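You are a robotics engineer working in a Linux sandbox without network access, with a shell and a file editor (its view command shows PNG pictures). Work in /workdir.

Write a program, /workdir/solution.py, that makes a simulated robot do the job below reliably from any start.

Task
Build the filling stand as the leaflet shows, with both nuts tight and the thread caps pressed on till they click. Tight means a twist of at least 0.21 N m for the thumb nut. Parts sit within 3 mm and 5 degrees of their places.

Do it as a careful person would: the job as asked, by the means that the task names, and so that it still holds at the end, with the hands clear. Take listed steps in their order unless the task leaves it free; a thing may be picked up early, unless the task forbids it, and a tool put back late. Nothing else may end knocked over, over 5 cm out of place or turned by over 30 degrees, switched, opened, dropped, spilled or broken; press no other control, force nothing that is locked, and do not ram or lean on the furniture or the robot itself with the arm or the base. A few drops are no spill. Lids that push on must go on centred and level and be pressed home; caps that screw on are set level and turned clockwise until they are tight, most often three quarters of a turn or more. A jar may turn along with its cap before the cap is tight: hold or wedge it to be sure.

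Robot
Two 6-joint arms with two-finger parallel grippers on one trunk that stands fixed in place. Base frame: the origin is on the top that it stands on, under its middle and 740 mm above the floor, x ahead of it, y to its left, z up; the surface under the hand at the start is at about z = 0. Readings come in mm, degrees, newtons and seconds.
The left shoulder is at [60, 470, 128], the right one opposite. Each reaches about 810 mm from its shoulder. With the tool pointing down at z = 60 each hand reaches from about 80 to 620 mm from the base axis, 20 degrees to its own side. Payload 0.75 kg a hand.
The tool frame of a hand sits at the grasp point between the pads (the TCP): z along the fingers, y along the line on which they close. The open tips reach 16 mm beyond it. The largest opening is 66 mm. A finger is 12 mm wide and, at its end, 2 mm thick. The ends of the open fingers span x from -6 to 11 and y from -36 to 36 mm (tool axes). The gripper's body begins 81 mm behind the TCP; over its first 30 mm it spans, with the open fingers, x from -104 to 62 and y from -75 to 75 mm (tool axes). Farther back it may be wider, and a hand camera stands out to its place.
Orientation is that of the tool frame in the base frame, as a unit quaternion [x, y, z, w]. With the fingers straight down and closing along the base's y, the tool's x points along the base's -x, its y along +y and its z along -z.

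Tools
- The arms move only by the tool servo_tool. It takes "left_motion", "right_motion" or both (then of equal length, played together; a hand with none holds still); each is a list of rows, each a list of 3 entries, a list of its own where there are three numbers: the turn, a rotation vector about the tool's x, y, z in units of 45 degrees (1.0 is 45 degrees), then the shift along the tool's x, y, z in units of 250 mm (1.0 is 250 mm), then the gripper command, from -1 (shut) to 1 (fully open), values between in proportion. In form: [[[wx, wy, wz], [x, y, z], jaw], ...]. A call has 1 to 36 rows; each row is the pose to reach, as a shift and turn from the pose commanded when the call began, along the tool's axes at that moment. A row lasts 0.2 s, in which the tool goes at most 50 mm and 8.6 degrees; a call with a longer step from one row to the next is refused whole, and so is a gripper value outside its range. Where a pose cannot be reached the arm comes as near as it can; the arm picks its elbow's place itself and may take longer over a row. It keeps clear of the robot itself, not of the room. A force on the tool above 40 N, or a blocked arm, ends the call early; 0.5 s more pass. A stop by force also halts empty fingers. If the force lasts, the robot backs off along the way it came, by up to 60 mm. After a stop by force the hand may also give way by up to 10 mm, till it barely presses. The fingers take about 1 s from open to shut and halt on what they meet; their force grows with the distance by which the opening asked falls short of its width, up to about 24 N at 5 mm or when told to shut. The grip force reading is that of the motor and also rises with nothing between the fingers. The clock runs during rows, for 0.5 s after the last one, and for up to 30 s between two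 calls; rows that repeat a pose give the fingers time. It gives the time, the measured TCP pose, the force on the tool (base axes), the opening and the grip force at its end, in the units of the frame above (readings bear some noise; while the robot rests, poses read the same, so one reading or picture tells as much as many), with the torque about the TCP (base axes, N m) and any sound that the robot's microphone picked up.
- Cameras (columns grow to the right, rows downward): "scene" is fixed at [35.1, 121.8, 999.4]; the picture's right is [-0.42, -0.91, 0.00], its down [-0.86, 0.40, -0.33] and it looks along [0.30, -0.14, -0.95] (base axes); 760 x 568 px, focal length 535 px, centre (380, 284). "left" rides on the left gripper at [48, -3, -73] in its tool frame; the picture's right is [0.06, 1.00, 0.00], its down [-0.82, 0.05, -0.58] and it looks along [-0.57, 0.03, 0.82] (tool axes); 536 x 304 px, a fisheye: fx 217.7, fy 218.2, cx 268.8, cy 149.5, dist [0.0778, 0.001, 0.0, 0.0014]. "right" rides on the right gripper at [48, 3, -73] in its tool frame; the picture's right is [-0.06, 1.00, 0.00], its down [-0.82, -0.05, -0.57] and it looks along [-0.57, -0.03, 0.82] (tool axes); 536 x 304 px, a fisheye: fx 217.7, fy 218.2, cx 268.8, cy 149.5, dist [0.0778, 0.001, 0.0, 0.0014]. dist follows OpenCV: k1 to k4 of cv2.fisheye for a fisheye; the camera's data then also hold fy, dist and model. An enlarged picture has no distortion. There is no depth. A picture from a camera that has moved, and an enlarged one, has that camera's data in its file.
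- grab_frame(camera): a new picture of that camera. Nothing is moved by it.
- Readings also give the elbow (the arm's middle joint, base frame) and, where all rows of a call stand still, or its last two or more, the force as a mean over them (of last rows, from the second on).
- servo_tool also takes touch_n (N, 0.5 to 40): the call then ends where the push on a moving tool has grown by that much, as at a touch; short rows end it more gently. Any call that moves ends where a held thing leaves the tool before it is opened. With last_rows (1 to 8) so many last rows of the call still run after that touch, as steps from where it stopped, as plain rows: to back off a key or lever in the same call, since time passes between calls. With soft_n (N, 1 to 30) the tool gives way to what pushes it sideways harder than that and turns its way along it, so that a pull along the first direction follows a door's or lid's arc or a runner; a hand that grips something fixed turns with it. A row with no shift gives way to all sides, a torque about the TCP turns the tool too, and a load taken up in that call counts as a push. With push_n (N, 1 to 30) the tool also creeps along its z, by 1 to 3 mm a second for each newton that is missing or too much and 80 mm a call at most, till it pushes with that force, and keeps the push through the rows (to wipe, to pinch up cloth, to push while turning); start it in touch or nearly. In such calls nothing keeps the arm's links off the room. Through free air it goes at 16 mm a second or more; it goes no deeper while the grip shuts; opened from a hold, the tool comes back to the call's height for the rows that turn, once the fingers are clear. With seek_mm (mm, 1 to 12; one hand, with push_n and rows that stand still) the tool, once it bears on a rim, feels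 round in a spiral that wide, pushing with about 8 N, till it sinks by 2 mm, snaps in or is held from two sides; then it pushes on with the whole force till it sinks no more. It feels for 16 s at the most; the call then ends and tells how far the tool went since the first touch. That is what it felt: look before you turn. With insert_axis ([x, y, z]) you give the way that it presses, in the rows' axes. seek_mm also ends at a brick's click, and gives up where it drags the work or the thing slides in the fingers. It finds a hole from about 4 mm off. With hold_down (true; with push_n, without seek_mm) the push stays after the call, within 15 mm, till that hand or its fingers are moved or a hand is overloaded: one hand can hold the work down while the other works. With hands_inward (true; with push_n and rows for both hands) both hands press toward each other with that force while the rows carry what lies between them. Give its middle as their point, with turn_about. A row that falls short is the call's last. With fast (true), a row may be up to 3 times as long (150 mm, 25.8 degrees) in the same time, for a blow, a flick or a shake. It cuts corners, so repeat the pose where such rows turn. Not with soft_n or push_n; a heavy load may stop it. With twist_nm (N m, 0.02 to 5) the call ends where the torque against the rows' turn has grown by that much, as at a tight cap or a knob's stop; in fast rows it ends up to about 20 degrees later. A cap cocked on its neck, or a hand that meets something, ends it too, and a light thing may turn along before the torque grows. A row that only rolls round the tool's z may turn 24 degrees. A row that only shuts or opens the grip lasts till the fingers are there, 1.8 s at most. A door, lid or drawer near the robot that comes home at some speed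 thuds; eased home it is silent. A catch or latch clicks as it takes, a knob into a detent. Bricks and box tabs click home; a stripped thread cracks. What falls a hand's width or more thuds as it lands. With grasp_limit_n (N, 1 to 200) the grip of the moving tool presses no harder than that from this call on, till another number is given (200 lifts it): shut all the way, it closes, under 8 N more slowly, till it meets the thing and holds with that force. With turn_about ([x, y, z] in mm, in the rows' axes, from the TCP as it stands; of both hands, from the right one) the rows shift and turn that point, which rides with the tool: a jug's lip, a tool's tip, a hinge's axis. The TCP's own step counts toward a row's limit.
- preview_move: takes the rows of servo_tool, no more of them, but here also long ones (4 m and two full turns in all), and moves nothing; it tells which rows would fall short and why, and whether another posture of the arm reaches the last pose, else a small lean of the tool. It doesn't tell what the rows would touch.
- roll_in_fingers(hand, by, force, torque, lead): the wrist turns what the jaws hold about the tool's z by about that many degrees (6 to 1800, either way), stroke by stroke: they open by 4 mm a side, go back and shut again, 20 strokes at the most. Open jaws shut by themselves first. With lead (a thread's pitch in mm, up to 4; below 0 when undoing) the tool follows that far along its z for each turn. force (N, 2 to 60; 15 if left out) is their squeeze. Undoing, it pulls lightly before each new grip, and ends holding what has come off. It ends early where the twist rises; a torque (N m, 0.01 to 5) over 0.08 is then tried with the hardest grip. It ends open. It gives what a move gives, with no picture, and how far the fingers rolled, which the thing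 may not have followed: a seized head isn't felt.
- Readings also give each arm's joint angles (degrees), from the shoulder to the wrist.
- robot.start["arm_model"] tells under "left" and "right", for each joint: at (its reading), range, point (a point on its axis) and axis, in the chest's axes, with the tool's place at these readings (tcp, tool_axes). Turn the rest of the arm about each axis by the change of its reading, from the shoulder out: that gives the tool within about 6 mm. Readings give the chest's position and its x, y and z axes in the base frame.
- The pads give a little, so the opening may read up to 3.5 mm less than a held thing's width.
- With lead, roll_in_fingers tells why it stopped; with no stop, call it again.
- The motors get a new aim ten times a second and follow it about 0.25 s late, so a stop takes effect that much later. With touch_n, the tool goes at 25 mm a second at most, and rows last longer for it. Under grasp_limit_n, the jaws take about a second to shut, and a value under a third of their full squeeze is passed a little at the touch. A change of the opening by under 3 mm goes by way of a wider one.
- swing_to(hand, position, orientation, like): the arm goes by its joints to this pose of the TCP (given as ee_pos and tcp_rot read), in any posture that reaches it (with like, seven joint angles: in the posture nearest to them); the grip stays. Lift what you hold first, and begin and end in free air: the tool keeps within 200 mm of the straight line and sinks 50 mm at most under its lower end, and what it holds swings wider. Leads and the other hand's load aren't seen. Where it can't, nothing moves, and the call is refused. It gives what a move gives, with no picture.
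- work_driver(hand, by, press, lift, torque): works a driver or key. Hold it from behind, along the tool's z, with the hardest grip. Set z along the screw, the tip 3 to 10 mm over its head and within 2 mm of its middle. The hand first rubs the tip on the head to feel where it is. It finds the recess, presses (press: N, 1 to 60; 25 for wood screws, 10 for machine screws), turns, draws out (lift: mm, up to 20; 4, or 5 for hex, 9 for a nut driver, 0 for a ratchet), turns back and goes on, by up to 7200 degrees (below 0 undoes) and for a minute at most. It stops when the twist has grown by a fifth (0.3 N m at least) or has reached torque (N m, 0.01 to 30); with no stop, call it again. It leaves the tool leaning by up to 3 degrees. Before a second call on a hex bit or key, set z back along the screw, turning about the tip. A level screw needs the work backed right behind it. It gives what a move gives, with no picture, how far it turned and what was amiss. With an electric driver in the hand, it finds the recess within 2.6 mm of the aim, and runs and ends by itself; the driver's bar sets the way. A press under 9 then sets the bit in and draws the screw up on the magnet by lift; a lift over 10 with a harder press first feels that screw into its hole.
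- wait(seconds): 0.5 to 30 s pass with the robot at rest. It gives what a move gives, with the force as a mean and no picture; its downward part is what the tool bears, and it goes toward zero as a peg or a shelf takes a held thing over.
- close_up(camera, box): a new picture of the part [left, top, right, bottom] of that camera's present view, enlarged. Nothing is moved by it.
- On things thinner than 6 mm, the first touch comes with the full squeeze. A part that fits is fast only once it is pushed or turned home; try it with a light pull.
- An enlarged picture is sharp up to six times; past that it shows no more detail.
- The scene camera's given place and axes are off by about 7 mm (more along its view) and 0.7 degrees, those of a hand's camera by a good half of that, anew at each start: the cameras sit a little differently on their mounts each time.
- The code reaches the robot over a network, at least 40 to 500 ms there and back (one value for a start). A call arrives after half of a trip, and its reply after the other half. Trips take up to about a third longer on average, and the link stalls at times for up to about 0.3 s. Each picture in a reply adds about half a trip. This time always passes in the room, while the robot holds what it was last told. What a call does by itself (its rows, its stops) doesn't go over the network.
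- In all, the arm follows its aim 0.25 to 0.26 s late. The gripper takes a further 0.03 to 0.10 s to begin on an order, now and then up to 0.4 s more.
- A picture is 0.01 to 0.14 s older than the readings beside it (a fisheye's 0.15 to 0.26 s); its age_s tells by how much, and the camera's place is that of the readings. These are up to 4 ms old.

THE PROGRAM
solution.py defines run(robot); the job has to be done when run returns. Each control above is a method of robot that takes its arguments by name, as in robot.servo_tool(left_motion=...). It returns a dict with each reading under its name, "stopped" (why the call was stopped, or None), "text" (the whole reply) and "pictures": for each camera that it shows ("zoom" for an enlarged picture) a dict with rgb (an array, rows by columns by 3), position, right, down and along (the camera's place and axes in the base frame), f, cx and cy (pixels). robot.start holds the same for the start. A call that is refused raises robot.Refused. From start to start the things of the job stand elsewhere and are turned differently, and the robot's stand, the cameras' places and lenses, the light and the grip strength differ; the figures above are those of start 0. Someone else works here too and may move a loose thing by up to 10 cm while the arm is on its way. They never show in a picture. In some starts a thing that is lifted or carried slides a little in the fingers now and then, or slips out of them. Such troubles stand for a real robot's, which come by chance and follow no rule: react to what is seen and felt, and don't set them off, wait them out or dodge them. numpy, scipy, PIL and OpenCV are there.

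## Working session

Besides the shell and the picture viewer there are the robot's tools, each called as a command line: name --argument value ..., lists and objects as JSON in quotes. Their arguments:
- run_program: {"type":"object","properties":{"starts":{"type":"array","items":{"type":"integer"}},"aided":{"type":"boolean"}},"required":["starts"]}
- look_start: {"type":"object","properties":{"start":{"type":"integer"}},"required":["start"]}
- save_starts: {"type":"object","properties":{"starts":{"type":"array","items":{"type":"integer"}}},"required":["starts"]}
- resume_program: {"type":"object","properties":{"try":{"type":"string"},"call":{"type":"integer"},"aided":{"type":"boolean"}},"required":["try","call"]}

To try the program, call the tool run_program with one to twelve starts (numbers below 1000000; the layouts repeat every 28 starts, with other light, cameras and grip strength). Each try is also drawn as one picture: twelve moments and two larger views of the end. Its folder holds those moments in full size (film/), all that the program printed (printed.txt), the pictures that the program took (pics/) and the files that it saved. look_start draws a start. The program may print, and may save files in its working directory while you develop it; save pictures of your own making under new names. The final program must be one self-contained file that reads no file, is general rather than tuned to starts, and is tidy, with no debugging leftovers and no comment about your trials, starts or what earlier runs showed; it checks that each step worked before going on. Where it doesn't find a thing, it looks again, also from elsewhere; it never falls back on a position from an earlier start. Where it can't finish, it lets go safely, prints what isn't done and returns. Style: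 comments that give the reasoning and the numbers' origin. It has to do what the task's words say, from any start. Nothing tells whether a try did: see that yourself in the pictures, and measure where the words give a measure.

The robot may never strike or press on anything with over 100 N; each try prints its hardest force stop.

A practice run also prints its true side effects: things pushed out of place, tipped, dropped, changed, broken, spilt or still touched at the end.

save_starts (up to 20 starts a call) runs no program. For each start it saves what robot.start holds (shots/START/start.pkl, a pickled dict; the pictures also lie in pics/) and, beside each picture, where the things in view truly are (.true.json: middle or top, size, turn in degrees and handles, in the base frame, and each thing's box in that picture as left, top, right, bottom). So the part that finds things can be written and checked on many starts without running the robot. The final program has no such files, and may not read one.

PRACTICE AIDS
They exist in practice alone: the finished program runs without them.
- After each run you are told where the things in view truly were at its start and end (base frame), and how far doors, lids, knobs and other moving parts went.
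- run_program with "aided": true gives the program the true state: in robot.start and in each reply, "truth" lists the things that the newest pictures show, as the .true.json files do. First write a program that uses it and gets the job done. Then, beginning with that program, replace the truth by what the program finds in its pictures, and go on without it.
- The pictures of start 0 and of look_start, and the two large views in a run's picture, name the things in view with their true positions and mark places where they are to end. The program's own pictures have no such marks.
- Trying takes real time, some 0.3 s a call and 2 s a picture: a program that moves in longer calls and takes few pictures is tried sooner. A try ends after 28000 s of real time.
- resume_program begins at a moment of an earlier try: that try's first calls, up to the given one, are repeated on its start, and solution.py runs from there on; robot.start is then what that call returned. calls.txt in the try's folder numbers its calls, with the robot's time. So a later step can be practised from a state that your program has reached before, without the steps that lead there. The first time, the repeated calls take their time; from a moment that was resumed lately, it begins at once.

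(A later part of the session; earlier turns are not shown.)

```bash
cd /workdir; cat src/e_world.py
```

```text
# --------------------------------------------------------------------------------------- world

def spread(xy, z, tilt, spin=0.0):
    """Standard deviations of a pose's six numbers, from millimetres and degrees."""
    return np.array([xy, xy, z, tilt * DEG, tilt * DEG, spin * DEG])


# An arm's readings are off by a constant in each joint (most at the wrist), by a sag that grows
# with the lever, by a small rest that changes over some 40 degrees of travel, and by where its
# foot truly stands. The cameras' doubts are those that the robot's description gives.
OFFSET_DOUBT = np.array([0.7, 0.6, 0.6, 2.0, 2.0, 2.4]) * DEG
SAG_DOUBT, DRIFT_DOUBT, DRIFT_LENGTH = np.full(6, 0.3 * DEG), np.full(6, 0.1 * DEG), 40 * DEG
FOOT_DOUBT, MOUNT_DOUBT, SCENE_DOUBT = spread(6, 2, 0.2), spread(2.8, 5, 0.35, 0.35), spread(6, 10, 0.6, 0.6)
Errors = collections.namedtuple("Errors", "offset sag drift foot mount")


class Part:
    """A thing whose pose is a part of the filter's state. It rests on the table (holder None),
    on another part, or in an arm's hand, and T is its pose on that holder (None if lost).
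    sure: it was there when last looked for; seated: it is in a seat; fast: tight or clicked;
    origin: where it was taken off the table; seat: the pose on its holder at which it was let go;
    fell: the pose from which it has dropped; tried: the tool's poses in earlier goes at it."""

    def __init__(self, kind, slots):
        self.kind, self.shape, self.slots = kind, SHAPES[kind], slots
        self.holder = self.T = self.hue = self.pivot = self.origin = self.seat = self.fell = None
        self.sure, self.seated, self.fast, self.tried = True, False, False, []


class World:
    """The Kalman filter over the errors of arms and cameras and the poses of all parts."""

    def __init__(self, arms, start):
        self.arms, self.parts, self.dice = arms, [], np.random.default_rng(0)
        self.x, self.P = np.zeros(0), np.zeros((0, 0))
        self.clutter = None
        self.scene = self.new_slots(SCENE_DOUBT)
        self.errors, self.mounts, self.drifted_at = {}, {}, {}
        for arm in arms:
            self.errors[arm] = Errors(*map(self.new_slots, (OFFSET_DOUBT, SAG_DOUBT, DRIFT_DOUBT, FOOT_DOUBT, MOUNT_DOUBT)))
            self.mounts[arm] = inv(arm.tool(arm.q)) @ camera_pose(start["pictures"][arm.side])
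            self.drifted_at[arm] = arm.q

    def new_slots(self, doubt):
        slots = len(self.x) + np.arange(6)
        self.x, self.P = np.pad(self.x, (0, 6)), np.pad(self.P, (0, 6))
        self.P[slots, slots] = doubt ** 2
        return slots

    def add(self, kind):
        self.parts.append(Part(kind, self.new_slots(np.zeros(6))))
        return self.parts[-1]

    def placed(self):
        """The parts whose place is known."""
        known = lambda part: part.T is not None and (not isinstance(part.holder, Part) or known(part.holder))
        return [part for part in self.parts if known(part)]

    def stand(self):
        """The base, and what has been put on it."""
        return [part for part in self.placed() if part.kind == "base" or isinstance(part.holder, Part)]

    def put(self, part, T, doubt, holder=None, pivot=np.zeros(3)):
        """Starts the part's estimate anew, at a pose on its holder; if it tilts, then about the pivot."""
        part.T, part.holder, part.pivot = T, holder, pivot
        self.x[part.slots] = self.P[part.slots] = self.P[:, part.slots] = 0
        self.P[part.slots, part.slots] = doubt ** 2

    def unsettle(self, part, doubt):
        self.P[part.slots, part.slots] += doubt ** 2

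    def true_joints(self, arm, q, x=None):
        x, slots = self.x if x is None else x, self.errors[arm]
        return q + x[..., slots.offset] + x[..., slots.drift] + x[..., slots.sag] * arm.lever(q)

    def foot(self, arm, x=None):
        shift = from_twist((self.x if x is None else x)[..., self.errors[arm].foot])
        return pose(arm.shoulder) @ shift @ pose(-arm.shoulder)

    def tool(self, arm, q=None, x=None):
        """Where the tool truly is when the joints read q."""
        return self.foot(arm, x) @ arm.tool(self.true_joints(arm, arm.q if q is None else q, x))

    def posture(self, arm, T):
        """What the joints must read so that the tool truly is at T; NaN if they can't."""
        q = arm.solve(inv(self.foot(arm)) @ T)
        q = 2 * q - self.true_joints(arm, q)
        return np.where(((q > LOWEST) & (q < HIGHEST)).all(-1, keepdims=True), q, np.nan)

    def arm_solids(self, arm, x=None):
        foot = self.foot(arm, x)
        return [(foot @ T, solid) for T, solid in arm_solids(arm, self.true_joints(arm, arm.q, x), arm.width)]

    def camera(self, view, x):
        if view.arm is None:
            return view.given @ from_twist(x[..., self.scene])
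        return self.tool(view.arm, view.q, x) @ self.mounts[view.arm] @ from_twist(x[..., self.errors[view.arm].mount])

    def on_holder(self, part, x=None):
        return part.T @ pose(part.pivot) @ from_twist((self.x if x is None else x)[..., part.slots]) @ pose(-part.pivot)

    def where(self, part, x=None):
        T = self.on_holder(part, x)
        if isinstance(part.holder, Arm):
            return self.tool(part.holder, None, x) @ T
        return self.where(part.holder, x) @ T if part.holder else T

    def view(self, picture, arm=None):
        if arm is None:
            view = View(picture)
        else:
            # The camera's place is read more finely than the tool's, and at the picture's time.
            q = arm.q
            for _ in range(2):
                T = arm.tool(q)
                miss = to_twist(inv(T) @ camera_pose(picture) @ inv(self.mounts[arm])).reshape(2, 3) @ T[:3, :3].T
                weighted = arm.jacobian(q) * np.repeat([1, 100.0 ** 2], 3)
                q = q + np.linalg.solve(weighted @ arm.jacobian(q).T + 25 * np.eye(6), weighted @ miss.ravel())
            arm.q = q
            view = View(picture, arm, q, arm.width)
        view.T = self.camera(view, self.x)
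        view.others = [solid for other in self.arms if other is not arm for solid in self.arm_solids(other)]
        return view

    def screens(self, view, x=None):
        """The arms as they stood in the picture; of the camera's own arm only the fingers show."""
        if view.arm is None:
            return view.others
        T = self.tool(view.arm, view.q, x)
        return view.others + [(T @ pose(side * view.width / 2 * Y), solid) for side, solid in FINGERS.items()]

    def solids(self, parts, x=None):
        return [(T, solid) for part in parts for T in [self.where(part, x)] for solid in part.shape.solids]

    def from_clutter(self, points):
        return self.clutter.distance(points) if self.clutter else np.full(len(points), np.inf)

    def vacant(self, points):
        """Which points lie in no known part."""
        return np.all([solid.distance(carry(inv(T), points)) > 1 for T, solid in self.solids(self.placed())], 0)

    def visible(self, view, points, x=None, but=()):
        """Which points (base frame) are in the picture and behind no arm or opaque part."""
        eye, seen = view.T[:3, 3], view.inside(view.project(points))
        rays = unit(points - eye)
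        # The arms are grown a little, as their edges must not be taken for those of a part.
        screens = [(T, solid, 1.0, None) for T, solid in self.screens(view, x)]
        screens += [(T, solid, -0.1, p.shape) for p in self.placed() if not p.shape.clear and p not in but for T, solid in self.solids([p], x)]
        for T, solid, grown, shape in screens:
            to = carry(T, solid.middle[None])[0] - eye
            near = np.flatnonzero(seen & (to @ to - (rays @ to) ** 2 < (solid.radius + 2) ** 2))
            if len(near):
                own, own_eye = carry(inv(T), points[near]), carry(inv(T), eye[None])[0]
                seen[near] = ~solid.hides(own, own_eye, grown)
                if shape and shape.mouth:
                    at_top = own + (own_eye - own) * (shape.height - own[:, 2:]) / (own_eye[2] - own[:, 2:])
                    seen[near] |= (np.maximum(norm(at_top[:, :2], axis=1), norm(own[:, :2], axis=1)) < shape.mouth) & (own[:, 2] > shape.widest[1])
        return seen

    def edges(self, view, parts, x):
        """Each part's edge samples that this view should show."""
        view.T = self.camera(view, x)
        poses = [self.where(part, x) for part in parts]
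        edges = [part.shape.seen_from((inv(T) @ view.T)[:3, 3]) for part, T in zip(parts, poses)]
        seen = self.visible(view, np.vstack([carry(T, e[:, :3]) for T, e in zip(poses, edges)]), x)
        return [e[s] for e, s in zip(edges, np.split(seen, np.cumsum([len(e) for e in edges])))]

    def relative(self, view, parts, x):
        back = inv(self.camera(view, x))
        return np.stack([back @ self.where(part, x) for part in parts], -3)

    def linearise(self, view, parts, x):
        """The parts' poses in the camera's axes, and how their twists depend on the state."""
        T = self.relative(view, parts, np.vstack([x, x + 1e-5 * np.eye(len(x))]))
        D = inv(T[0]) @ T[1:] / 1e-5
        H = np.concatenate([D[..., :3, 3], (D[..., [2, 0, 1], [1, 2, 0]] - D[..., [1, 2, 0], [2, 0, 1]]) / 2], -1)
        return T[0], H.reshape(len(x), -1).T

    def drift(self, view):
        slots = self.errors[view.arm].drift
        kept = np.exp(-norm(view.q - self.drifted_at[view.arm]) / DRIFT_LENGTH)
        self.drifted_at[view.arm] = view.q
        self.x[slots] *= kept
        self.P[slots] *= kept
        self.P[:, slots] *= kept
        self.P[slots, slots] += (1 - kept ** 2) * DRIFT_DOUBT ** 2

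    def rough_fit(self, view, parts):
        """Where the state's doubt spans more than a few pixels, the nearest edges are the wrong
        ones. So states are drawn within that doubt and bred on ever sharper edge fields."""
        H = self.linearise(view, parts, self.x)[1]
        scale = np.tile([1, 1, 1, 100, 100, 100], len(parts))[:, None] * H
        sizes, ways = np.linalg.eigh(scale @ self.P @ scale.T)
        modes = (self.P @ scale.T @ ways[:, sizes > 0.01] / np.sqrt(sizes[sizes > 0.01])).T
        edges = self.edges(view, parts, self.x)
        thin = 1 + sum(map(len, edges)) // 220
        edges = [e[::thin] for e in edges]

        def pixels(draws, ahead=0.0):
            T = self.relative(view, parts, self.x + draws @ modes)
            return np.hstack([view.pixels(carry(T[:, i], e[:, :3] + ahead * e[:, 3:])) for i, e in enumerate(edges)])

        best = np.zeros((1, len(modes)))
        uv = pixels(best)
        if uv.shape[1] < 8 or not len(modes):
            return self.x
        tangents = pixels(best, 1.0) - uv
        weight = np.minimum(norm(tangents, axis=-1), 4)
        doubt = np.median(norm(pixels(self.dice.normal(size=(30, len(modes)))) - uv, axis=-1))
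        jitter = 1.3
        while jitter * doubt > 1.6:
            count = 1200 if len(best) == 1 and doubt > 8 else 400
            draws = np.vstack([best, np.resize(best, (count, len(modes))) + jitter * self.dice.normal(size=(count, len(modes)))])
            blur = max(1.0, jitter * doubt / 8)
            merit = (view.agreement(pixels(draws), tangents, blur) * weight).sum(1) / weight.sum()
            merit -= 0.004 * merit.max() * (draws ** 2).sum(1) * min(1, 6 / len(modes))
            best, jitter = draws[np.argsort(-merit)[:25]], jitter * 0.5
        return self.x + best[0] @ modes

    def fit(self, view, parts, least=0.0):
        """Fits the parts' edges to the picture. Gives each part's share of edges that were found
        (NaN if it is out of sight), and keeps the result unless a share is under `least`."""
        if view.arm:
            self.drift(view)
        x = self.rough_fit(view, parts)
        for step, reach in enumerate((5, 4, 3, 2.5, 2, 2)):
            if step % 2 == 0:
                edges = self.edges(view, parts, x)
                H = self.linearise(view, parts, x)[1]
                PH = self.P @ H.T
            information, pull, shares = np.zeros((len(H), len(H))), np.zeros(len(H)), np.full(len(parts), np.nan)
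            for i, (T, e) in enumerate(zip(self.relative(view, parts, x), edges)):
                if len(e) < 8:
                    continue
                rows, way, weight, shares[i] = self.measure(view, T, e, reach)
                own = slice(6 * i, 6 * i + 6)
                information[own, own] = rows.T @ (rows * weight[:, None])
                pull[own] = rows.T @ (weight * (way + rows @ H[own] @ (x - self.x)))
            gain = PH @ np.linalg.inv(np.eye(len(H)) + information @ H @ PH)
            x = self.x + gain @ pull
        if not (shares < least).any():
            self.x, self.P = x, self.P - gain @ information @ PH.T
            self.P = (self.P + self.P.T) / 2
        view.T = self.camera(view, self.x)
        return shares

    def refit(self, view, parts, doubt, least):
        """Like fit, for a part and those on it. If it shows poorly it is tried again with the doubt
        added, and taken to have shifted if it then shows clearly better. Gives its share (0 if
        it is out of sight). The base hardly shows once built on, so tray and rail speak for it too."""
        x, P, own = self.x, self.P, [part is parts[0] or bool(part.shape.boxes) for part in parts]

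        def attempt(added):
            self.x, self.P = x.copy(), P.copy()
            self.unsettle(parts[0], added)
            shares = self.fit(view, parts)[own]
            return np.nansum(shares) / max(np.isfinite(shares).sum(), 1), (self.x, self.P)

        share, state = attempt(0)
        # What shows through a clear part is easily taken for it.
        to_beat = max(share + (0.15 if parts[0].shape.clear else 0.12), 0.4)
        for _ in range(2 if share < 0.55 else 1) if 0 < share < 0.8 else ():
            shifted = attempt(doubt)
            if shifted[0] > max(to_beat, share):
                share, state = shifted
        self.x, self.P = state if share >= least else (x, P)
        return share

    @staticmethod
    def measure(view, T, edges, reach):
        """Per edge sample: how a twist of the part moves it across the edge, how far off the
        edge was found, and the weight of that. Then the share of samples that lie on an edge."""
        points = carry(T, edges[:, :3])
        uv = view.pixels(points)
        tangents = view.pixels(points + edges[:, 3:] @ T[:3, :3].T) - uv
        normals = unit(tangents[:, ::-1] * [1, -1])
        zoom = view.f / points[:, 2:]
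        across = (np.c_[normals, -(normals * points[:, :2]).sum(1) / points[:, 2]] * zoom) @ T[:3, :3]
        way, clear = view.nearest_edges(uv, normals, reach)
        # An edge is placed to 0.4 pixels and the model is true to 0.2 mm. Neighbouring samples
        # err alike, so a part counts as 25 independent ones at the most.
        noise = 0.4 ** 2 + (0.2 * zoom[:, 0]) ** 2
        length = np.minimum(norm(tangents, axis=1) / 6, 1)
        weight = length * clear / (1 + way ** 2 / (noise * reach)) ** 2
        share = (length * np.minimum(2 * clear, 1) * (way ** 2 < 5 * noise)).sum() / length.sum() + 1e-6
        return np.c_[across, np.cross(edges[:, :3], across)], way, weight * min(1, 25 / (weight.sum() + 1e-9)) / noise, share
```

```bash
cd /workdir; cat src/c_shapes.py | sed -n 1,170p; cat tmp/ed.py; cat exp/mock.py; cat exp/drop.py; cat build.sh
```

```text
# -------------------------------------------------------------------------------------- shapes

class Solid:
    """A convex body as planes. Slanted planes that only touch it are added, so that the
    largest height over the planes is close to the true distance at corners too."""

    def __init__(self, points):
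        self.points = np.array(points, float)
        slanted = unit(np.array([v for v in itertools.product((-1.0, 0, 1), repeat=3) if any(v)]))
        normals = np.unique(np.vstack([ConvexHull(self.points).equations[:, :3], slanted]).round(3), axis=0)
        self.normals, self.offsets = normals, (self.points @ normals.T).max(0)
        self.middle = (self.points.min(0) + self.points.max(0)) / 2
        self.radius = norm(self.points - self.middle, axis=1).max()

    def distance(self, points):
        return (points @ self.normals.T - self.offsets).max(-1)

    def hides(self, points, eye, grown):
        """Whether the line of sight from each point to the eye passes through it."""
        here = points @ self.normals.T - self.offsets - grown
        there = self.normals @ eye - self.offsets - grown
        crossing = here / (here - there + 1e-9)
        enters, leaves = np.where(here > 0, crossing, 0).max(1), np.where(there > 0, crossing, 1).min(1)
        return (enters < leaves) & ~((here > 0) & (there > 0)).any(1)


def block(xs, ys, zs):
    return Solid(list(itertools.product(xs, ys, zs)))


def circle(r, z, x=0.0, count=16):
    a = (np.arange(count) + 0.5) * 2 * np.pi / count
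    return np.c_[x + r * np.cos(a), r * np.sin(a), z + 0 * a]


def segment(a, b, spacing=4.0):
    """Edge samples are rows of a point and the piece of edge that it stands for."""
    a, b = np.array(a, float), np.array(b, float)
    count = max(3, int(norm(b - a) / spacing))
    return np.c_[a + np.outer(np.arange(count) + 0.5, b - a) / count, np.tile((b - a) / count, (count, 1))]


def ring(r, z, x=0.0):
    points = circle(r, z, x, count=max(24, int(2 * r)))
    return np.c_[points, (np.roll(points, -1, 0) - np.roll(points, 1, 0)) / 2]


class Shape:
    """A part in its own axes (z up, origin under its middle): edges to see, solids to avoid.
    rings: (r, z, x); cones: (r0, z0, r1, z1, x), with outlines; boxes: three (from, to);
    behind: boxes that show no edges; mouth: the radius of an opening in its top. A clear part has
    folds: rings (r, z) that show only as its outline, with the degrees by which the faces below and above look up."""

    def __init__(self, rings=(), cones=(), boxes=(), behind=(), folds=(), mouth=0):
        self.cones, self.boxes, self.folds, self.clear, self.mouth = cones, boxes, folds, bool(folds), mouth
        self.solids = [block(*box) for box in (*boxes, *behind)]
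        self.solids += [Solid(np.vstack([circle(r0, z0, *x), circle(r1, z1, *x)])) for r0, z0, r1, z1, *x in cones]
        edges = [ring(*numbers) for numbers in rings]
        for box in boxes:
            corners = np.array(list(itertools.product(*box)), float)
            edges += [segment(a, b, 6) for a, b in itertools.combinations(corners, 2) if (a != b).sum() == 1]
        self.edges = edges
        points = np.vstack([solid.points for solid in self.solids])
        self.height, self.reach = points[:, 2].max(), norm(points[:, :2], axis=1).max()
        self.widest = max(cones, key=lambda cone: cone[0] + cone[2], default=(0, 0, 0, 0))[:4]
        self.heart = Z * (sum(boxes[0][2]) if boxes else self.widest[1] + self.widest[3]) / 2
        # Points all over the surface stand in for the part while it is carried.
        self.skin = np.vstack([e[::2, :3] for e in edges[len(rings):]] + [
            circle(r0 + t * (r1 - r0), z0 + t * (z1 - z0), *x, count=10)
            for r0, z0, r1, z1, *x in cones for t in np.linspace(0, 1, 2 + int((z1 - z0) / 30))])

    def outlines(self, eye):
        """The lines along which the cones and folds turn away from the eye."""
        found = []
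        for r, z, *faces in self.folds:
            edge = ring(r, z)
            facing = [(edge[:, :2] @ eye[:2] / r - r) * np.cos(up * DEG) + (eye[2] - z) * np.sin(up * DEG) for up in faces]
            found.append(edge[facing[0] * facing[1] < 0])
        for r0, z0, r1, z1, *x in self.cones:
            axis = X * sum(x)
            away = eye - axis
            cosine = (r0 + (r1 - r0) * (eye[2] - z0) / (z1 - z0)) / (norm(away[:2]) + 1e-9)
            lines = []
            for side in (1, -1) if abs(cosine) < 0.95 else ():
                out = turn(2, np.arctan2(away[1], away[0]) + side * np.arccos(cosine)) @ X
                lines.append(segment(axis + r0 * out + z0 * Z, axis + r1 * out + z1 * Z, 3))
            found.append(np.vstack(lines) if lines else np.zeros((0, 6)))
        return found

    def seen_from(self, eye):
        edges = np.vstack(self.edges + self.outlines(eye))
        for solid in () if self.clear else self.solids:
            edges = edges[~solid.hides(edges[:, :3], eye, -0.1)]
        return edges


# Sizes of the parts, measured in enlarged pictures from many sides.
POSTS, PINS, POCKETS = (-128.0, 128.0), (-104.0, 104.0), (-68.0, 0.0, 68.0)
PLATE, PIN_TOP, SHOULDER, STUD_TOP = 14.0, 38.0, 133.5, 221.3
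SHAPES = {
    "leaflet": Shape(boxes=[((-210, 210), (0, 3), (0, 320))], behind=[((-205, 205), (3, 170), (0, 300))]),
    "base": Shape(
        rings=[(r, z, x) for x in POSTS for r, z in ((8, PLATE), (8, SHOULDER), (3.5, STUD_TOP))],
        cones=[(r, z0, r, z1, x) for x in POSTS for r, z0, z1 in ((8, PLATE, SHOULDER), (4, SHOULDER, STUD_TOP))]
        + [(3, PLATE, 3, PIN_TOP - 4, x) for x in PINS],
        boxes=[((-150, 150), (-45, 45), (0, PLATE))]),
    "tray": Shape(rings=[(25.4, 22, x) for x in POCKETS] + [(3.5, 22, x) for x in PINS],
                  boxes=[((-113, 113), (-29.5, 29.5), (0, 22))]),
    "rail": Shape(rings=[(12.1, 8, x) for x in POCKETS] + [(4.5, 8, x) for x in POSTS],
                  boxes=[((-145, 145), (-20, 20), (0, 8))]),
    "bottle": Shape(rings=[(12.6, 128.5), (15.8, 134.5), (13.3, 152.5)], folds=[(24, 1, -90, 0), (23.7, 113, 0, 35)],
                    cones=[(24, 0, 24, 113), (23.7, 113, 14, 129), (13.2, 134.5, 13.2, 154)]),
    "spacer": Shape(rings=[(9, 0), (9, 50), (4.75, 50)], cones=[(9, 0, 9, 50)]),
    "nut": Shape(rings=[(4.5, 0), (8, 0), (13.9, 6), (13.9, 16), (4.5, 16)], cones=[(8, 0, 8, 6), (13.9, 6, 13.9, 16)]),
    "cap": Shape(rings=[(8, 0), (8, 12)], cones=[(8, 0, 8, 12)]),
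    "funnel": Shape(rings=[(5, 0), (16.3, 31), (28, 53), (28, 78), (25, 78)],
                    cones=[(5, 0, 6.5, 19), (10.8, 22, 10.8, 31), (16.3, 31, 16.3, 33), (14, 33, 28, 53), (28, 53, 28, 78)],
                    mouth=24.5),
    "strainer": Shape(rings=[(24.3, 0), (24.3, 8.5), (5.6, 18)], cones=[(24.3, 0, 24.3, 8.5), (5.7, 8.5, 5.7, 18)]),
    "lid": Shape(rings=[(21, 0), (24, 0), (29, 6), (29, 9), (7.2, 9), (7.2, 25.5)],
                 cones=[(24, 0, 24, 6), (29, 6, 29, 9), (7.2, 9, 7.2, 25.5)]),
}

# The gripper in tool axes, from side views. A finger is a wedge: its y counts from half the
# opening, and its inner face slants away from the other finger.
FINGER = np.array([[x, y, z] for z, xs, ys in ((16, (-3.5, 9.5), (0, 2)), (-28, (-21, 19), (5, 24)),
                                               (-46, (-29, 25), (7, 28)), (-72, (-21, 19), (7, 28)))
                   for x in xs for y in ys], float)
FINGERS = {side: Solid(FINGER * [1, side, 1]) for side in (1, -1)}
HAND_SOLIDS = [block((-25, 25), (-75, 75), (-100, -72)), block((-104, 30), (-28, 28), (-135, -88)),
               block((-30, 30), (-32, 32), (-225, -100))]
FOREARM_SOLID = block((-35, 35), (-40, 40), (-30, FOREARM))
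UPPER_ARM_SOLID = block((-35, 85), (-50, 50), (0, 330))
# The same as balls (x, y, z, radius), to measure how far the moving arm is from the solids.
FINGER_BALLS = np.array([(x, y, z, r) for z, y, r, xs in (
    (14, 1.5, 2, (-2, 3, 8)), (8, 3, 2.5, (-4, 3, 9)), (0, 5.5, 4, (-6, 2, 9)), (-11, 9, 6, (-9, 10)),
    (-26, 14, 10, (-11, 10)), (-45, 17, 12, (-18, 0, 15)), (-62, 17, 12, (-10, 10))) for x in xs], float)
BODY_BALLS = np.array([(x, y, -85, 17) for x in (-10, 10) for y in (-62, -38, -13, 13, 38, 62)]
                      + [(50, 0, -82, 13), (31, 0, -87, 12), (-86, 9, -113, 25), (-86, -9, -113, 25),
                         (-45, 0, -115, 25), (-10, 0, -120, 36), (0, 0, -160, 38), (0, 0, -200, 42)], float)


def arm_solids(arm, q, width):
    """Poses and solids of an arm, the fingers first."""
    elbow, _, fore, T = arm.chain(q)
    return ([(T @ pose(side * width / 2 * Y), solid) for side, solid in FINGERS.items()]
            + [(T, solid) for solid in HAND_SOLIDS]
            + [(pose(elbow, fore), FOREARM_SOLID), (pose(arm.shoulder, turn(2, q[0]) @ turn(1, q[1])), UPPER_ARM_SOLID)])


def arm_balls(arm, q, width):
    """Middles and radii of an arm's balls, the fingers first, for an array of postures."""
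    elbow, wrist, _, T = arm.chain(q)
    finger = FINGER_BALLS + [0, width / 2, 0, 0]
    hand = np.vstack([finger, finger * [1, -1, 1, 1], BODY_BALLS])
    along = np.linspace(0.15, 1, 6)[:, None]
    forearm = wrist[..., None, :] + along * (elbow - wrist)[..., None, :]
    return np.concatenate([carry(T, hand[:, :3]), forearm], -2), np.r_[hand[:, 3], [42.0] * 6]
def sub(f,a,b):
    f={'B':'src/b_arm.py','C':'src/c_shapes.py','D':'src/d_view.py','E':'src/e_world.py','F':'src/f_find.py','G':'src/g_plan.py','H':'src/h_hands.py','I':'src/i_job.py','T':'exp/trace.py'}.get(f,f)
    s=open('/workdir/'+f).read(); assert s.count(a)==1,(f,s.count(a),a[:80]); open('/workdir/'+f,'w').write(s.replace(a,b))
def cut(f,a,z,b):
    """replaces from a up to (not including) z; z='' means to the end"""
    g={'B':'src/b_arm.py','C':'src/c_shapes.py','D':'src/d_view.py','E':'src/e_world.py','F':'src/f_find.py','G':'src/g_plan.py','H':'src/h_hands.py','I':'src/i_job.py','T':'exp/trace.py'}.get(f,f)
    s=open('/workdir/'+g).read(); assert s.count(a)==1,(f,s.count(a),a[:80]); i=s.index(a); j=s.index(z,i+1) if z else len(s); open('/workdir/'+g,'w').write(s[:i]+b+s[j:])

B,C,D,E,F,G,H,I,T="BCDEFGHIT"
# kinematic smoke test of the whole job from a surveyed state: RUN STATE
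exec(open('/workdir/exp/off.py').read())
LOG=lambda *a:None
class Mock:
    class Refused(Exception): pass
    def __init__(s,st): s.start=st; s.n=0; s.turned=0
    def attach(s,J): s.J=J; s.st={a.side:dict(T=a.tool(a.aim),q=a.q,w=a.width) for a in J.arms}; s.tw=.05; s.heard=None
    def reply(s):
        r=dict(stopped=None,text='',heard=s.heard); s.n+=1
        for a in s.J.arms:
            d=s.st[a.side]; q=d['q'].copy(); T=a.tool(q); q[[0,3,5]]*=-a.out
            r.update({a.side+'_joint angles':np.insert(q/DEG,2,0),a.side+'_ee_pos':T[:3,3],a.side+'_tcp_rot':Rotation.from_matrix(T[:3,:3]).as_quat(),a.side+'_gripper_width':d['w'],a.side+'_wrist_torque':-s.tw*T[:3,2]})
        return r
    def swing_to(s,hand,position,orientation,like): s.st[hand]['T']=pose(position,Rotation.from_quat(orientation).as_matrix()); return s.reply()
    def servo_tool(s,**k):
        a=[a for a in s.J.arms if a.side+'_motion' in k][0]; d=s.st[a.side]; rows=k[a.side+'_motion']; assert 0<len(rows)<=36; json.dumps(k)
        Ts=[d['T']]+[d['T']@from_twist(np.r_[np.array(x[1])*250,np.array(x[0])*45*DEG]) for x in rows]
        for A,B in zip(Ts,Ts[1:]):
            t=to_twist(inv(A)@B)
            if norm(t[:3])>50 or norm(t[3:])>(24 if norm(t[3:5])<.2*DEG else 8.6)*DEG: print('   long row',t[:3].round(),(t[3:]/DEG).round(1)); raise s.Refused('long row')
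        Ts[-1]=raised(Ts[-1],-6.5*('push_n' in k)); d['T']=Ts[-1]; aim=a.solve(Ts[-1]); q5=d['q'][5]; d['q']=aim-a.trail[:,2]*a.lever(aim-a.trail[:,2]*a.lever(aim)); w=(rows[-1][2]+1)*33
        d['w']=w if w>1 else HANDLING['nut'].widths[0] if s.nut else HANDLING[s.J.plan.part.kind].widths[s.J.plan.grip]
        s.heard='snap' if a.load and a.load.kind=='cap' and a.load.holder is a and s.J.world.where(a.load)[2,3]<s.J.world.where(s.J.base)[2,3]+211 else None; s.tw=.05
        if s.nut and w<1:
            s.nut.T[2,3]-=(d['q'][5]-q5)*PITCH/2/np.pi; s.tw=.05+max(NUT_HOME-s.nut.T[2,3],0)/PITCH*360*.018; s.log.append(round(s.tw,2))
        return s.reply()
    nut=None
run,state=sys.argv[1:3]; C=calls(run); M=Mock(C[0][2]); J=load_job(f'{run}/states/{state}.pkl',M); M.attach(J)
for p in J.world.parts: p.tried=[]; p.origin=None
Hands.overlook=lambda *a:None; World.refit=lambda *a:1
FAIL=os.environ.get('FAIL')
Hands.inspect=lambda s,arm,part,*a,**k: not(part.kind==FAIL and part.holder is arm)
def _sv(s):
    for p in s.world.parts: p.sure=True
Job.survey=_sv
_t=Hands.tighten
def tg(s,nut,home):
    M.nut=nut; M.log=[]; n=M.n
    try: _t(s,nut,home)
    finally: M.nut=None; print('tighten',M.n-n,M.log[-8:])
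Hands.tighten=tg
if len(sys.argv)>3: exec(sys.argv[3])
J.build(); print(M.n,'calls',[a.load for a in J.arms])


# ---- development only: lets parts fall, to see how they land ----
def dump(J, name):
    _JOB[0] = J; _os.makedirs('states', exist_ok=True); whole = J.hands.whole; whole.lab = whole.field = None
    with open('states/%04d_%s.pkl' % (COUNT[0], name), 'wb') as o: _P(o).dump(J)
def run(robot):
    J = Job(robot); W, H = J.world, J.hands; _JOB[0] = J
    for arm in J.arms: arm.regain_aim()
    J.draw_back(); J.survey(); dice = np.random.default_rng(int(abs(J.base.T[0, 3]) * 1000))
    for kinds in (('lid', 'nut', 'cap', 'strainer', 'tray'), ('funnel', 'spacer', 'bottle', 'rail')):
        for part in [p for k in kinds for p in J.all(k)]:
            if part.T is None: continue
            try:
                picks = takings(W, part); side = np.argmin([p.costs.min() for p in picks]); g = picks[side]
                if g.costs.min() > 30: LOG('no pick', part.kind); continue
                grip, spin = np.unravel_index(g.costs.argmin(), g.costs.shape); arm = J.arms[side]
                plan = Plan(0, 0, part, arm, grip, spin, Seat(None, pose(), [part]), 0); H.plan = plan
                H.pick(plan)
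                here = W.tool(arm); to = (W.where(J.base) - here)[:3, 3] * [1, 1, 0]
                if part.kind == 'tray':
                    a = raised(pose(to * dice.uniform(0.2, 0.85)) @ here, 0); b = pose(unit(to) * 40) @ a
                elif part.kind == 'rail':
                    a = raised(pose(to * dice.uniform(0, 0.3)) @ here, dice.uniform(0, 100)); b = raised(pose(unit(to) * 20) @ a, 30)
                else:
                    a = raised(here, dice.uniform(0, 40 if part.kind == 'bottle' else 160)); b = raised(pose(unit(to) * 60) @ a, 30)
                H.slide(arm, a, 30.0); at = W.where(part)[:3, 3]
                arm.load = part.holder = part.T = None; arm.opening = min(arm.width + 8, WIDEST)
                H.slide(arm, b, 45.0); LOG('DROPPED', part.kind, at.round())
                part.last = at
                H.lift(arm, 60)
            except Trouble as e:
                LOG('TROUBLE', e); J.draw_back()
                for arm in J.arms:
                    if arm.load: arm.load.holder = arm.load.T = None; arm.load = None; arm.grip(WIDEST)
        dump(J, 'drop')
        try: J.survey()
        except Trouble as e: LOG('TROUBLE', e)
#!/bin/bash
# ./build.sh LIMIT [extra files]: dev build; ./build.sh final: the plain program
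cd /workdir
if [ "$1" = final ]; then cat src/*.py > solution.py; else L=$1; shift; (cat src/*.py "$@"; echo "DOG_LIMIT=$L"; cat exp/dog.py) > solution.py; fi
python3 -m py_compile solution.py && wc -l solution.py
```

```bash
cd /workdir; cat src/b_arm.py; cat tmp/t54.py
```

```text
# ---------------------------------------------------------------------------------------- arms

# Link lengths and joint ranges, from robot.start["arm_model"]. The ranges are cut by a few
# degrees, and the elbow's so that it never straightens (at 11 degrees), where it can't steer.
UPPER_ARM, FOREARM, HAND = np.array([59.55, 0, 300]), 300.0, 199.7
LOWEST = np.array([-170, -95, 22, -170, -100, -170]) * DEG
HIGHEST = np.array([170, 66, 172, 170, 122, 170]) * DEG
WIDEST = 66.0
# How far each joint trails its aim (degrees, measured): by friction against the way it moves, by
# more friction per 400 mm of the hand's lever, and by sag per such lever. Arm.learn refines them.
TRAIL = np.array([[0.17, 0, 0], [0.25, 0.75, 1.15], [0.35, 0.2, 0.45], [0.2, 0, 1.3], [0.24, 0, 1.3], [0.22, 0, 0]]) * DEG
# A joint at rest sticks. A pulse of one row moves it by 2/3 of what it has beyond so many times its friction.
BREAKAWAY, PULSE_GAIN = np.array([1.8, 1.45, 1.5, 1.65, 1.75, 1.6]), 0.67


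class Arm:
    """One arm, in joint angles as they are read; World knows how these differ from the truth."""

    def __init__(self, robot, side):
        self.robot, self.side = robot, side
        self.out = 1 if side == "left" else -1
        self.shoulder = np.array([60.0, 470 * self.out, 128])
        self.load, self.held = None, 0.0            # the part in the fingers, and its width there
        self.trail, self.trail_doubt = TRAIL.copy(), np.tile(np.diag([0.05, 0.07, 0.1]) ** 2 * DEG ** 2, (6, 1, 1))
        self.breakaway = np.c_[BREAKAWAY, BREAKAWAY]
        self.read(robot.start)
        self.opening, self.aim, self.hold = self.width, None, None

    def chain(self, q):
        """Elbow, wrist, the forearm's axes and the tool's pose."""
        swivel = turn(2, q[..., 0])
        elbow = self.shoulder + swivel @ turn(1, q[..., 1]) @ UPPER_ARM
        fore = swivel @ turn(1, q[..., 1] + q[..., 2])
        wrist = elbow + FOREARM * fore[..., 2]
        R = fore @ turn(2, q[..., 3]) @ turn(1, q[..., 4]) @ turn(2, q[..., 5])
        return elbow, wrist, fore, pose(wrist + HAND * R[..., 2], R)

    def tool(self, q):
        return self.chain(q)[3]

    def jacobian(self, q, point=np.zeros(3)):
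        """Per joint (rows), how a point of the tool shifts and how the tool turns."""
        elbow, wrist, fore, T = self.chain(q)
        pitch = (fore @ turn(2, q[..., 3]))[..., 1]
        axes = np.stack([Z + 0 * elbow, fore[..., 1], fore[..., 1], fore[..., 2], pitch, T[..., :3, 2]], -2)
        pivots = np.stack([self.shoulder + 0 * elbow] * 2 + [elbow] + [wrist] * 3, -2)
        return np.concatenate([np.cross(axes, carry(T, point[None]) - pivots), axes], -1)

    def lever(self, q):
        """The lever of the hand's weight (100 mm behind the TCP) at each joint, in 400 mm."""
        return self.jacobian(q, -100 * Z)[..., 2] / 400

    def solve(self, T):
        """Joint angles for tool poses, with the elbow up and the wrist bent down; NaN out of reach."""
        d = T[..., :3, 3] - HAND * T[..., :3, 2] - self.shoulder
        out, up = np.hypot(d[..., 0], d[..., 1]), d[..., 2]
        upper, crank = norm(UPPER_ARM), np.arctan2(UPPER_ARM[0], UPPER_ARM[2])
        cosine = (out ** 2 + up ** 2 - upper ** 2 - FOREARM ** 2) / (2 * upper * FOREARM)
        fold = np.arccos(np.where(abs(cosine) < 1, cosine, np.nan))
        rise = np.arctan2(out, up) - np.arctan2(FOREARM * np.sin(fold), upper + FOREARM * cosine)
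        swivel = np.arctan2(d[..., 1], d[..., 0])
        M = turn(1, -rise - fold) @ turn(2, -swivel) @ T[..., :3, :3]
        return np.stack([swivel, rise - crank, fold + crank, np.arctan2(M[..., 1, 2], M[..., 0, 2]),
                         np.arccos(np.clip(M[..., 2, 2], -1, 1)), np.arctan2(M[..., 2, 1], -M[..., 2, 0])], -1)

    def read(self, reply):
        """Takes in a reply. Angles come rounded to 0.1 degree, nearly a millimetre at the
        tool, so they are blended with the TCP's pose, which comes to 0.1 mm."""
        get = lambda name: np.array(reply[f"{self.side}_{name}"], float)
        q = np.delete(get("joint angles"), 2) * DEG
        q[[0, 3, 5]] *= -self.out
        T, J = self.tool(q), self.jacobian(q)
        spin = Rotation.from_quat(get("tcp_rot")) * Rotation.from_matrix(T[:3, :3].T)
        miss = np.r_[get("ee_pos") - T[:3, 3], spin.as_rotvec()]
        weighted = J / np.repeat([0.08, 0.08 * DEG], 3) ** 2
        self.q = q + np.linalg.solve(weighted @ J.T + np.eye(6) / (0.05 * DEG) ** 2, weighted @ miss)
        self.width = float(get("gripper_width"))
        self.twist = -get("wrist_torque") @ T[:3, 2]        # N m, against a clockwise turn
        self.heard = reply.get("heard")

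    def resting_aim(self, q):
        """The aim under which the joints stay at q with no urge to either side."""
        return q + self.trail[:, 2] * self.lever(q)

    def friction(self, q):
        return self.trail[:, 0] + self.trail[:, 1] * abs(self.lever(q))

    def regain_aim(self):
        """Rows count from the last aim, which no reading tells and which a stop or a push
        changes. A swing to where the tool already is makes it known again."""
        self.aim = self.resting_aim(self.q)
        T, like = self.tool(self.aim), self.aim / DEG
        like[[0, 3, 5]] *= -self.out
        with contextlib.suppress(self.robot.Refused):
            self.read(self.robot.swing_to(hand=self.side, position=T[:3, 3].tolist(), like=np.insert(like, 2, 0).tolist(),
                                          orientation=Rotation.from_matrix(T[:3, :3]).as_quat().tolist()))

    def send(self, aims, **options):
        """Plays a list of joint aims, one a row; returns why it was stopped, or None."""
        if not np.isfinite(aims).all():
            return "out of reach"
        for first in range(0, len(aims), 36):
            part = np.array(aims[first:first + 36])
            steps = to_twist(inv(self.tool(self.aim)) @ self.tool(part))
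            jaw = float(np.clip(2 * self.opening / WIDEST - 1, -1, 1))
            rows = [[(s[3:] / (45 * DEG)).tolist(), (s[:3] / 250).tolist(), jaw] for s in steps]
            try:
                reply = self.robot.servo_tool(**{self.side + "_motion": rows}, **options)
            except self.robot.Refused as refusal:
                self.regain_aim()
                return f"refused: {refusal}"
            self.aim = part[-1]
            self.read(reply)
            stopped = reply["stopped"] or ("it fell short" if "out of reach" in reply["text"] else None)
            if stopped or "push_n" in options:
                self.regain_aim()
                self.heard = reply.get("heard") or self.heard
                return stopped
        return None

    def follow(self, path, step=36.0):
        """Moves through joint waypoints at so many mm a row (a degree counts as 6 mm, which
        keeps a row under its 8.6 degrees). Each joint's aim leads by what the joint will trail."""
        path = np.vstack([self.q, path])
        fine = np.vstack([np.linspace(a, b, 12, endpoint=False) for a, b in zip(path, path[1:])] + [path[-1]])
        T = self.tool(fine)
        moves = to_twist(inv(T[:-1]) @ T[1:])
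        lengths = np.maximum(norm(moves[:, :3], axis=1), 6 / DEG * np.maximum(
            norm(moves[:, 3:], axis=1), abs(np.diff(fine, axis=0)).max(1)))
        way = np.r_[0, np.cumsum(lengths + 1e-9)]
        pace = np.ones(int(np.ceil(way[-1] / step)) + 2)
        pace[[0, -1]] = 0.35                     # easing in and out spares the grip a jerk
        marks = np.cumsum(pace) / pace.sum() * way[-1]
        q = np.stack([np.interp(marks, way, joint) for joint in fine.T], -1)
        heading = np.clip(np.gradient(np.vstack([self.q, q]), axis=0)[1:] * len(q) / (0.3 * DEG), -1, 1)
        aims = self.resting_aim(q) + self.friction(q) * heading
        rows = []
        for a, b in zip([self.aim, *aims], aims):        # where a lead changes sides, a row may get too long
            shift, spin = norm(to_twist(inv(self.tool(a)) @ self.tool(b)).reshape(2, 3), axis=1)
            rows += list(np.linspace(a, b, 2 + int(max(shift / 47, spin / (8.2 * DEG))))[1:])
        stopped = self.send([*rows, aims[-1], self.resting_aim(q[-1])])
        if not stopped:
            self.learn(aims[-1], heading[-1], abs(path[-1] - path[-2]) > 1.5 * DEG)
        return stopped

    def roll(self, to, step, leaning=0.0, **options):
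        """Turns the last joint alone, while the shoulder leans down with a share of its friction.
        Two more rows let it come to rest, as a picture is older than the readings beside it."""
        first = np.r_[self.resting_aim(self.q)[:3], self.aim[3:5], self.q[5]]
        first[1] += leaning * self.friction(self.q)[1]
        rows = np.linspace(first, np.r_[first[:5], to], 2 + int(abs(to - first[5]) / step))
        return self.send([*rows, rows[-1], rows[-1]], **options)

    def aim_big_joints_at_rest(self):
        """A big joint that a move has left at the verge of slipping would be shaken loose by the next pulse."""
        self.hold = np.r_[self.resting_aim(self.q)[:3], self.aim[3:]]

    def nudge(self, change, free=True):
        """Small joint steps, by a pulse. What it takes to break loose differs with the joint,
        the way and the load, so in free air that is corrected by how far the joint went."""
        if free:
            self.aim_big_joints_at_rest()
        before, way = self.q, np.sign(change) * (abs(change) > 0.03 * DEG)
        index, friction = (np.arange(6), np.int_(way > 0)), self.friction(before)
        pulse = self.resting_aim(before) + way * self.breakaway[index] * friction + change / PULSE_GAIN
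        stopped = self.send(np.where(way, [pulse, self.resting_aim(before + change)], self.hold))
        if free:
            short = way * (before + change - self.q) / friction + 0.2 * abs(way) * (way * (self.q - before) < 0.04 * DEG)
            self.breakaway[index] = np.clip(self.breakaway[index] + 0.6 * short, 0.6 * BREAKAWAY, 1.6 * BREAKAWAY)
        return stopped

    def grip(self, opening, **options):
        self.opening = opening
        return self.send([self.aim], **options)

    def learn(self, aim, heading, moved):
        """Recursive least squares on how far each joint that moved has stayed behind."""
        for j, (way, lever) in enumerate(zip(heading, self.lever(self.q))):
            terms, P = np.array([way, way * abs(lever), lever]), self.trail_doubt[j]
            surprise = aim[j] - self.q[j] - terms @ self.trail[j]
            if moved[j] and abs(surprise) < 1.0 * DEG:
                gain = P @ terms / (terms @ P @ terms + (0.25 * DEG) ** 2)
                self.trail[j] += gain * surprise
                P -= np.outer(gain, terms @ P)
# test of fallen_poses on the drop runs: RUN KINDS
exec(open('/workdir/tmp/t39.py').read().split("_tp=try_pose")[0])
kinds=sys.argv[2].split(',')
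for run in sys.argv[1].split(','):
  run='runs/018_start'+run
  states=sorted(os.listdir(run+'/states'))
  for si,state in enumerate(states):
    if not set(kinds)&set((('lid', 'nut', 'cap', 'strainer', 'tray'), ('funnel', 'spacer', 'rail'))[si]): continue
    C,J,i0=replay_job(run,state[:-4]); V,i=survey_views(C,J,i0); W=J.world; views=V[1:]
    ttr=[r['truth'] for n,k,r,t in C[i0:i] if isinstance(r,dict) and r.get('truth')]; tr=sum(ttr,[])
    for p in W.parts: p.seat=p.fell=None
    if si==1: J.tray.T=None
    lost=[p for p in W.parts if p.T is None and hasattr(p,'last') and p.kind in kinds and (si==0 or p.kind in('funnel','spacer','rail'))]
    for v in V: W.fit(v,[p for p in (J.base,J.rail) if p.T is not None],0.4)
    if si==1 and 'rail' in kinds:
        J.tray.fell=pose(J.tray.last,turn(2,-90*DEG)); try_poses(W,views,J.tray,fallen_poses(W,views,J.tray),FALLEN/2+spread(0,0,0,1))
    for k in LOOSE:
        if k in kinds or (k in('lid','funnel') and set(kinds)&{'lid','funnel'}): find_loose(W,views,k)
    for p in lost:
        q=p
        if not p.shape.boxes:
            al=[a for a in W.parts if a.kind==p.kind and (p.hue is None or a is p)]
            q=min(al,key=lambda a: 100 if a.T is None else norm(W.where(a)[:2,3]-p.last[:2]))
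        old=None if q.T is None else W.where(q); keep=(q.T,W.x.copy(),W.P.copy())
        q.T=None; q.fell=pose(p.last+[20,20,0],turn(2,-90*DEG)); t=time.time(); P=fallen_poses(W,views,q); t=time.time()-t
        d=lambda T: None if T is None else '%s/%d'%(np.int_(carry(T,q.shape.height/2*Z[None])[0].round()),round(between(T[:3,2],Z)/DEG))
        f=W.fit; SH=[]; put=W.put
        W.put=lambda *a,**k:(SH.append([]),put(*a,**k))[1]
        W.fit=lambda *a,**k:(SH[-1].append(f(*a,**k)),SH[-1][-1])[1]
        try_poses(W,views,q,([] if old is None else [old])+P,FALLEN/2+spread(0,0,0,1)*bool(q.shape.boxes)); del W.fit,W.put
        new=None if q.T is None else W.where(q); ref=new if new is not None else old if old is not None else q.fell
        c=[(x['centre'],x['tilt']) for x in tr if x['name'].endswith(p.kind) and norm(x['centre'][:2]-ref[:2,3])<100]
        c=min(c,key=lambda x:norm(x[0][:2]-ref[:2,3]),default=None)
        print(run[-1],p.kind,'t%.0f'%t,'std',d(old),'rnd',[d(T).split('/')[1] for T in P],'new',d(new),'true',c,np.array([np.nanmedian(s) if s else 0 for s in SH]),flush=True)
        if not q.shape.boxes: q.T,W.x,W.P=keep; q.pivot=np.zeros(3)
```

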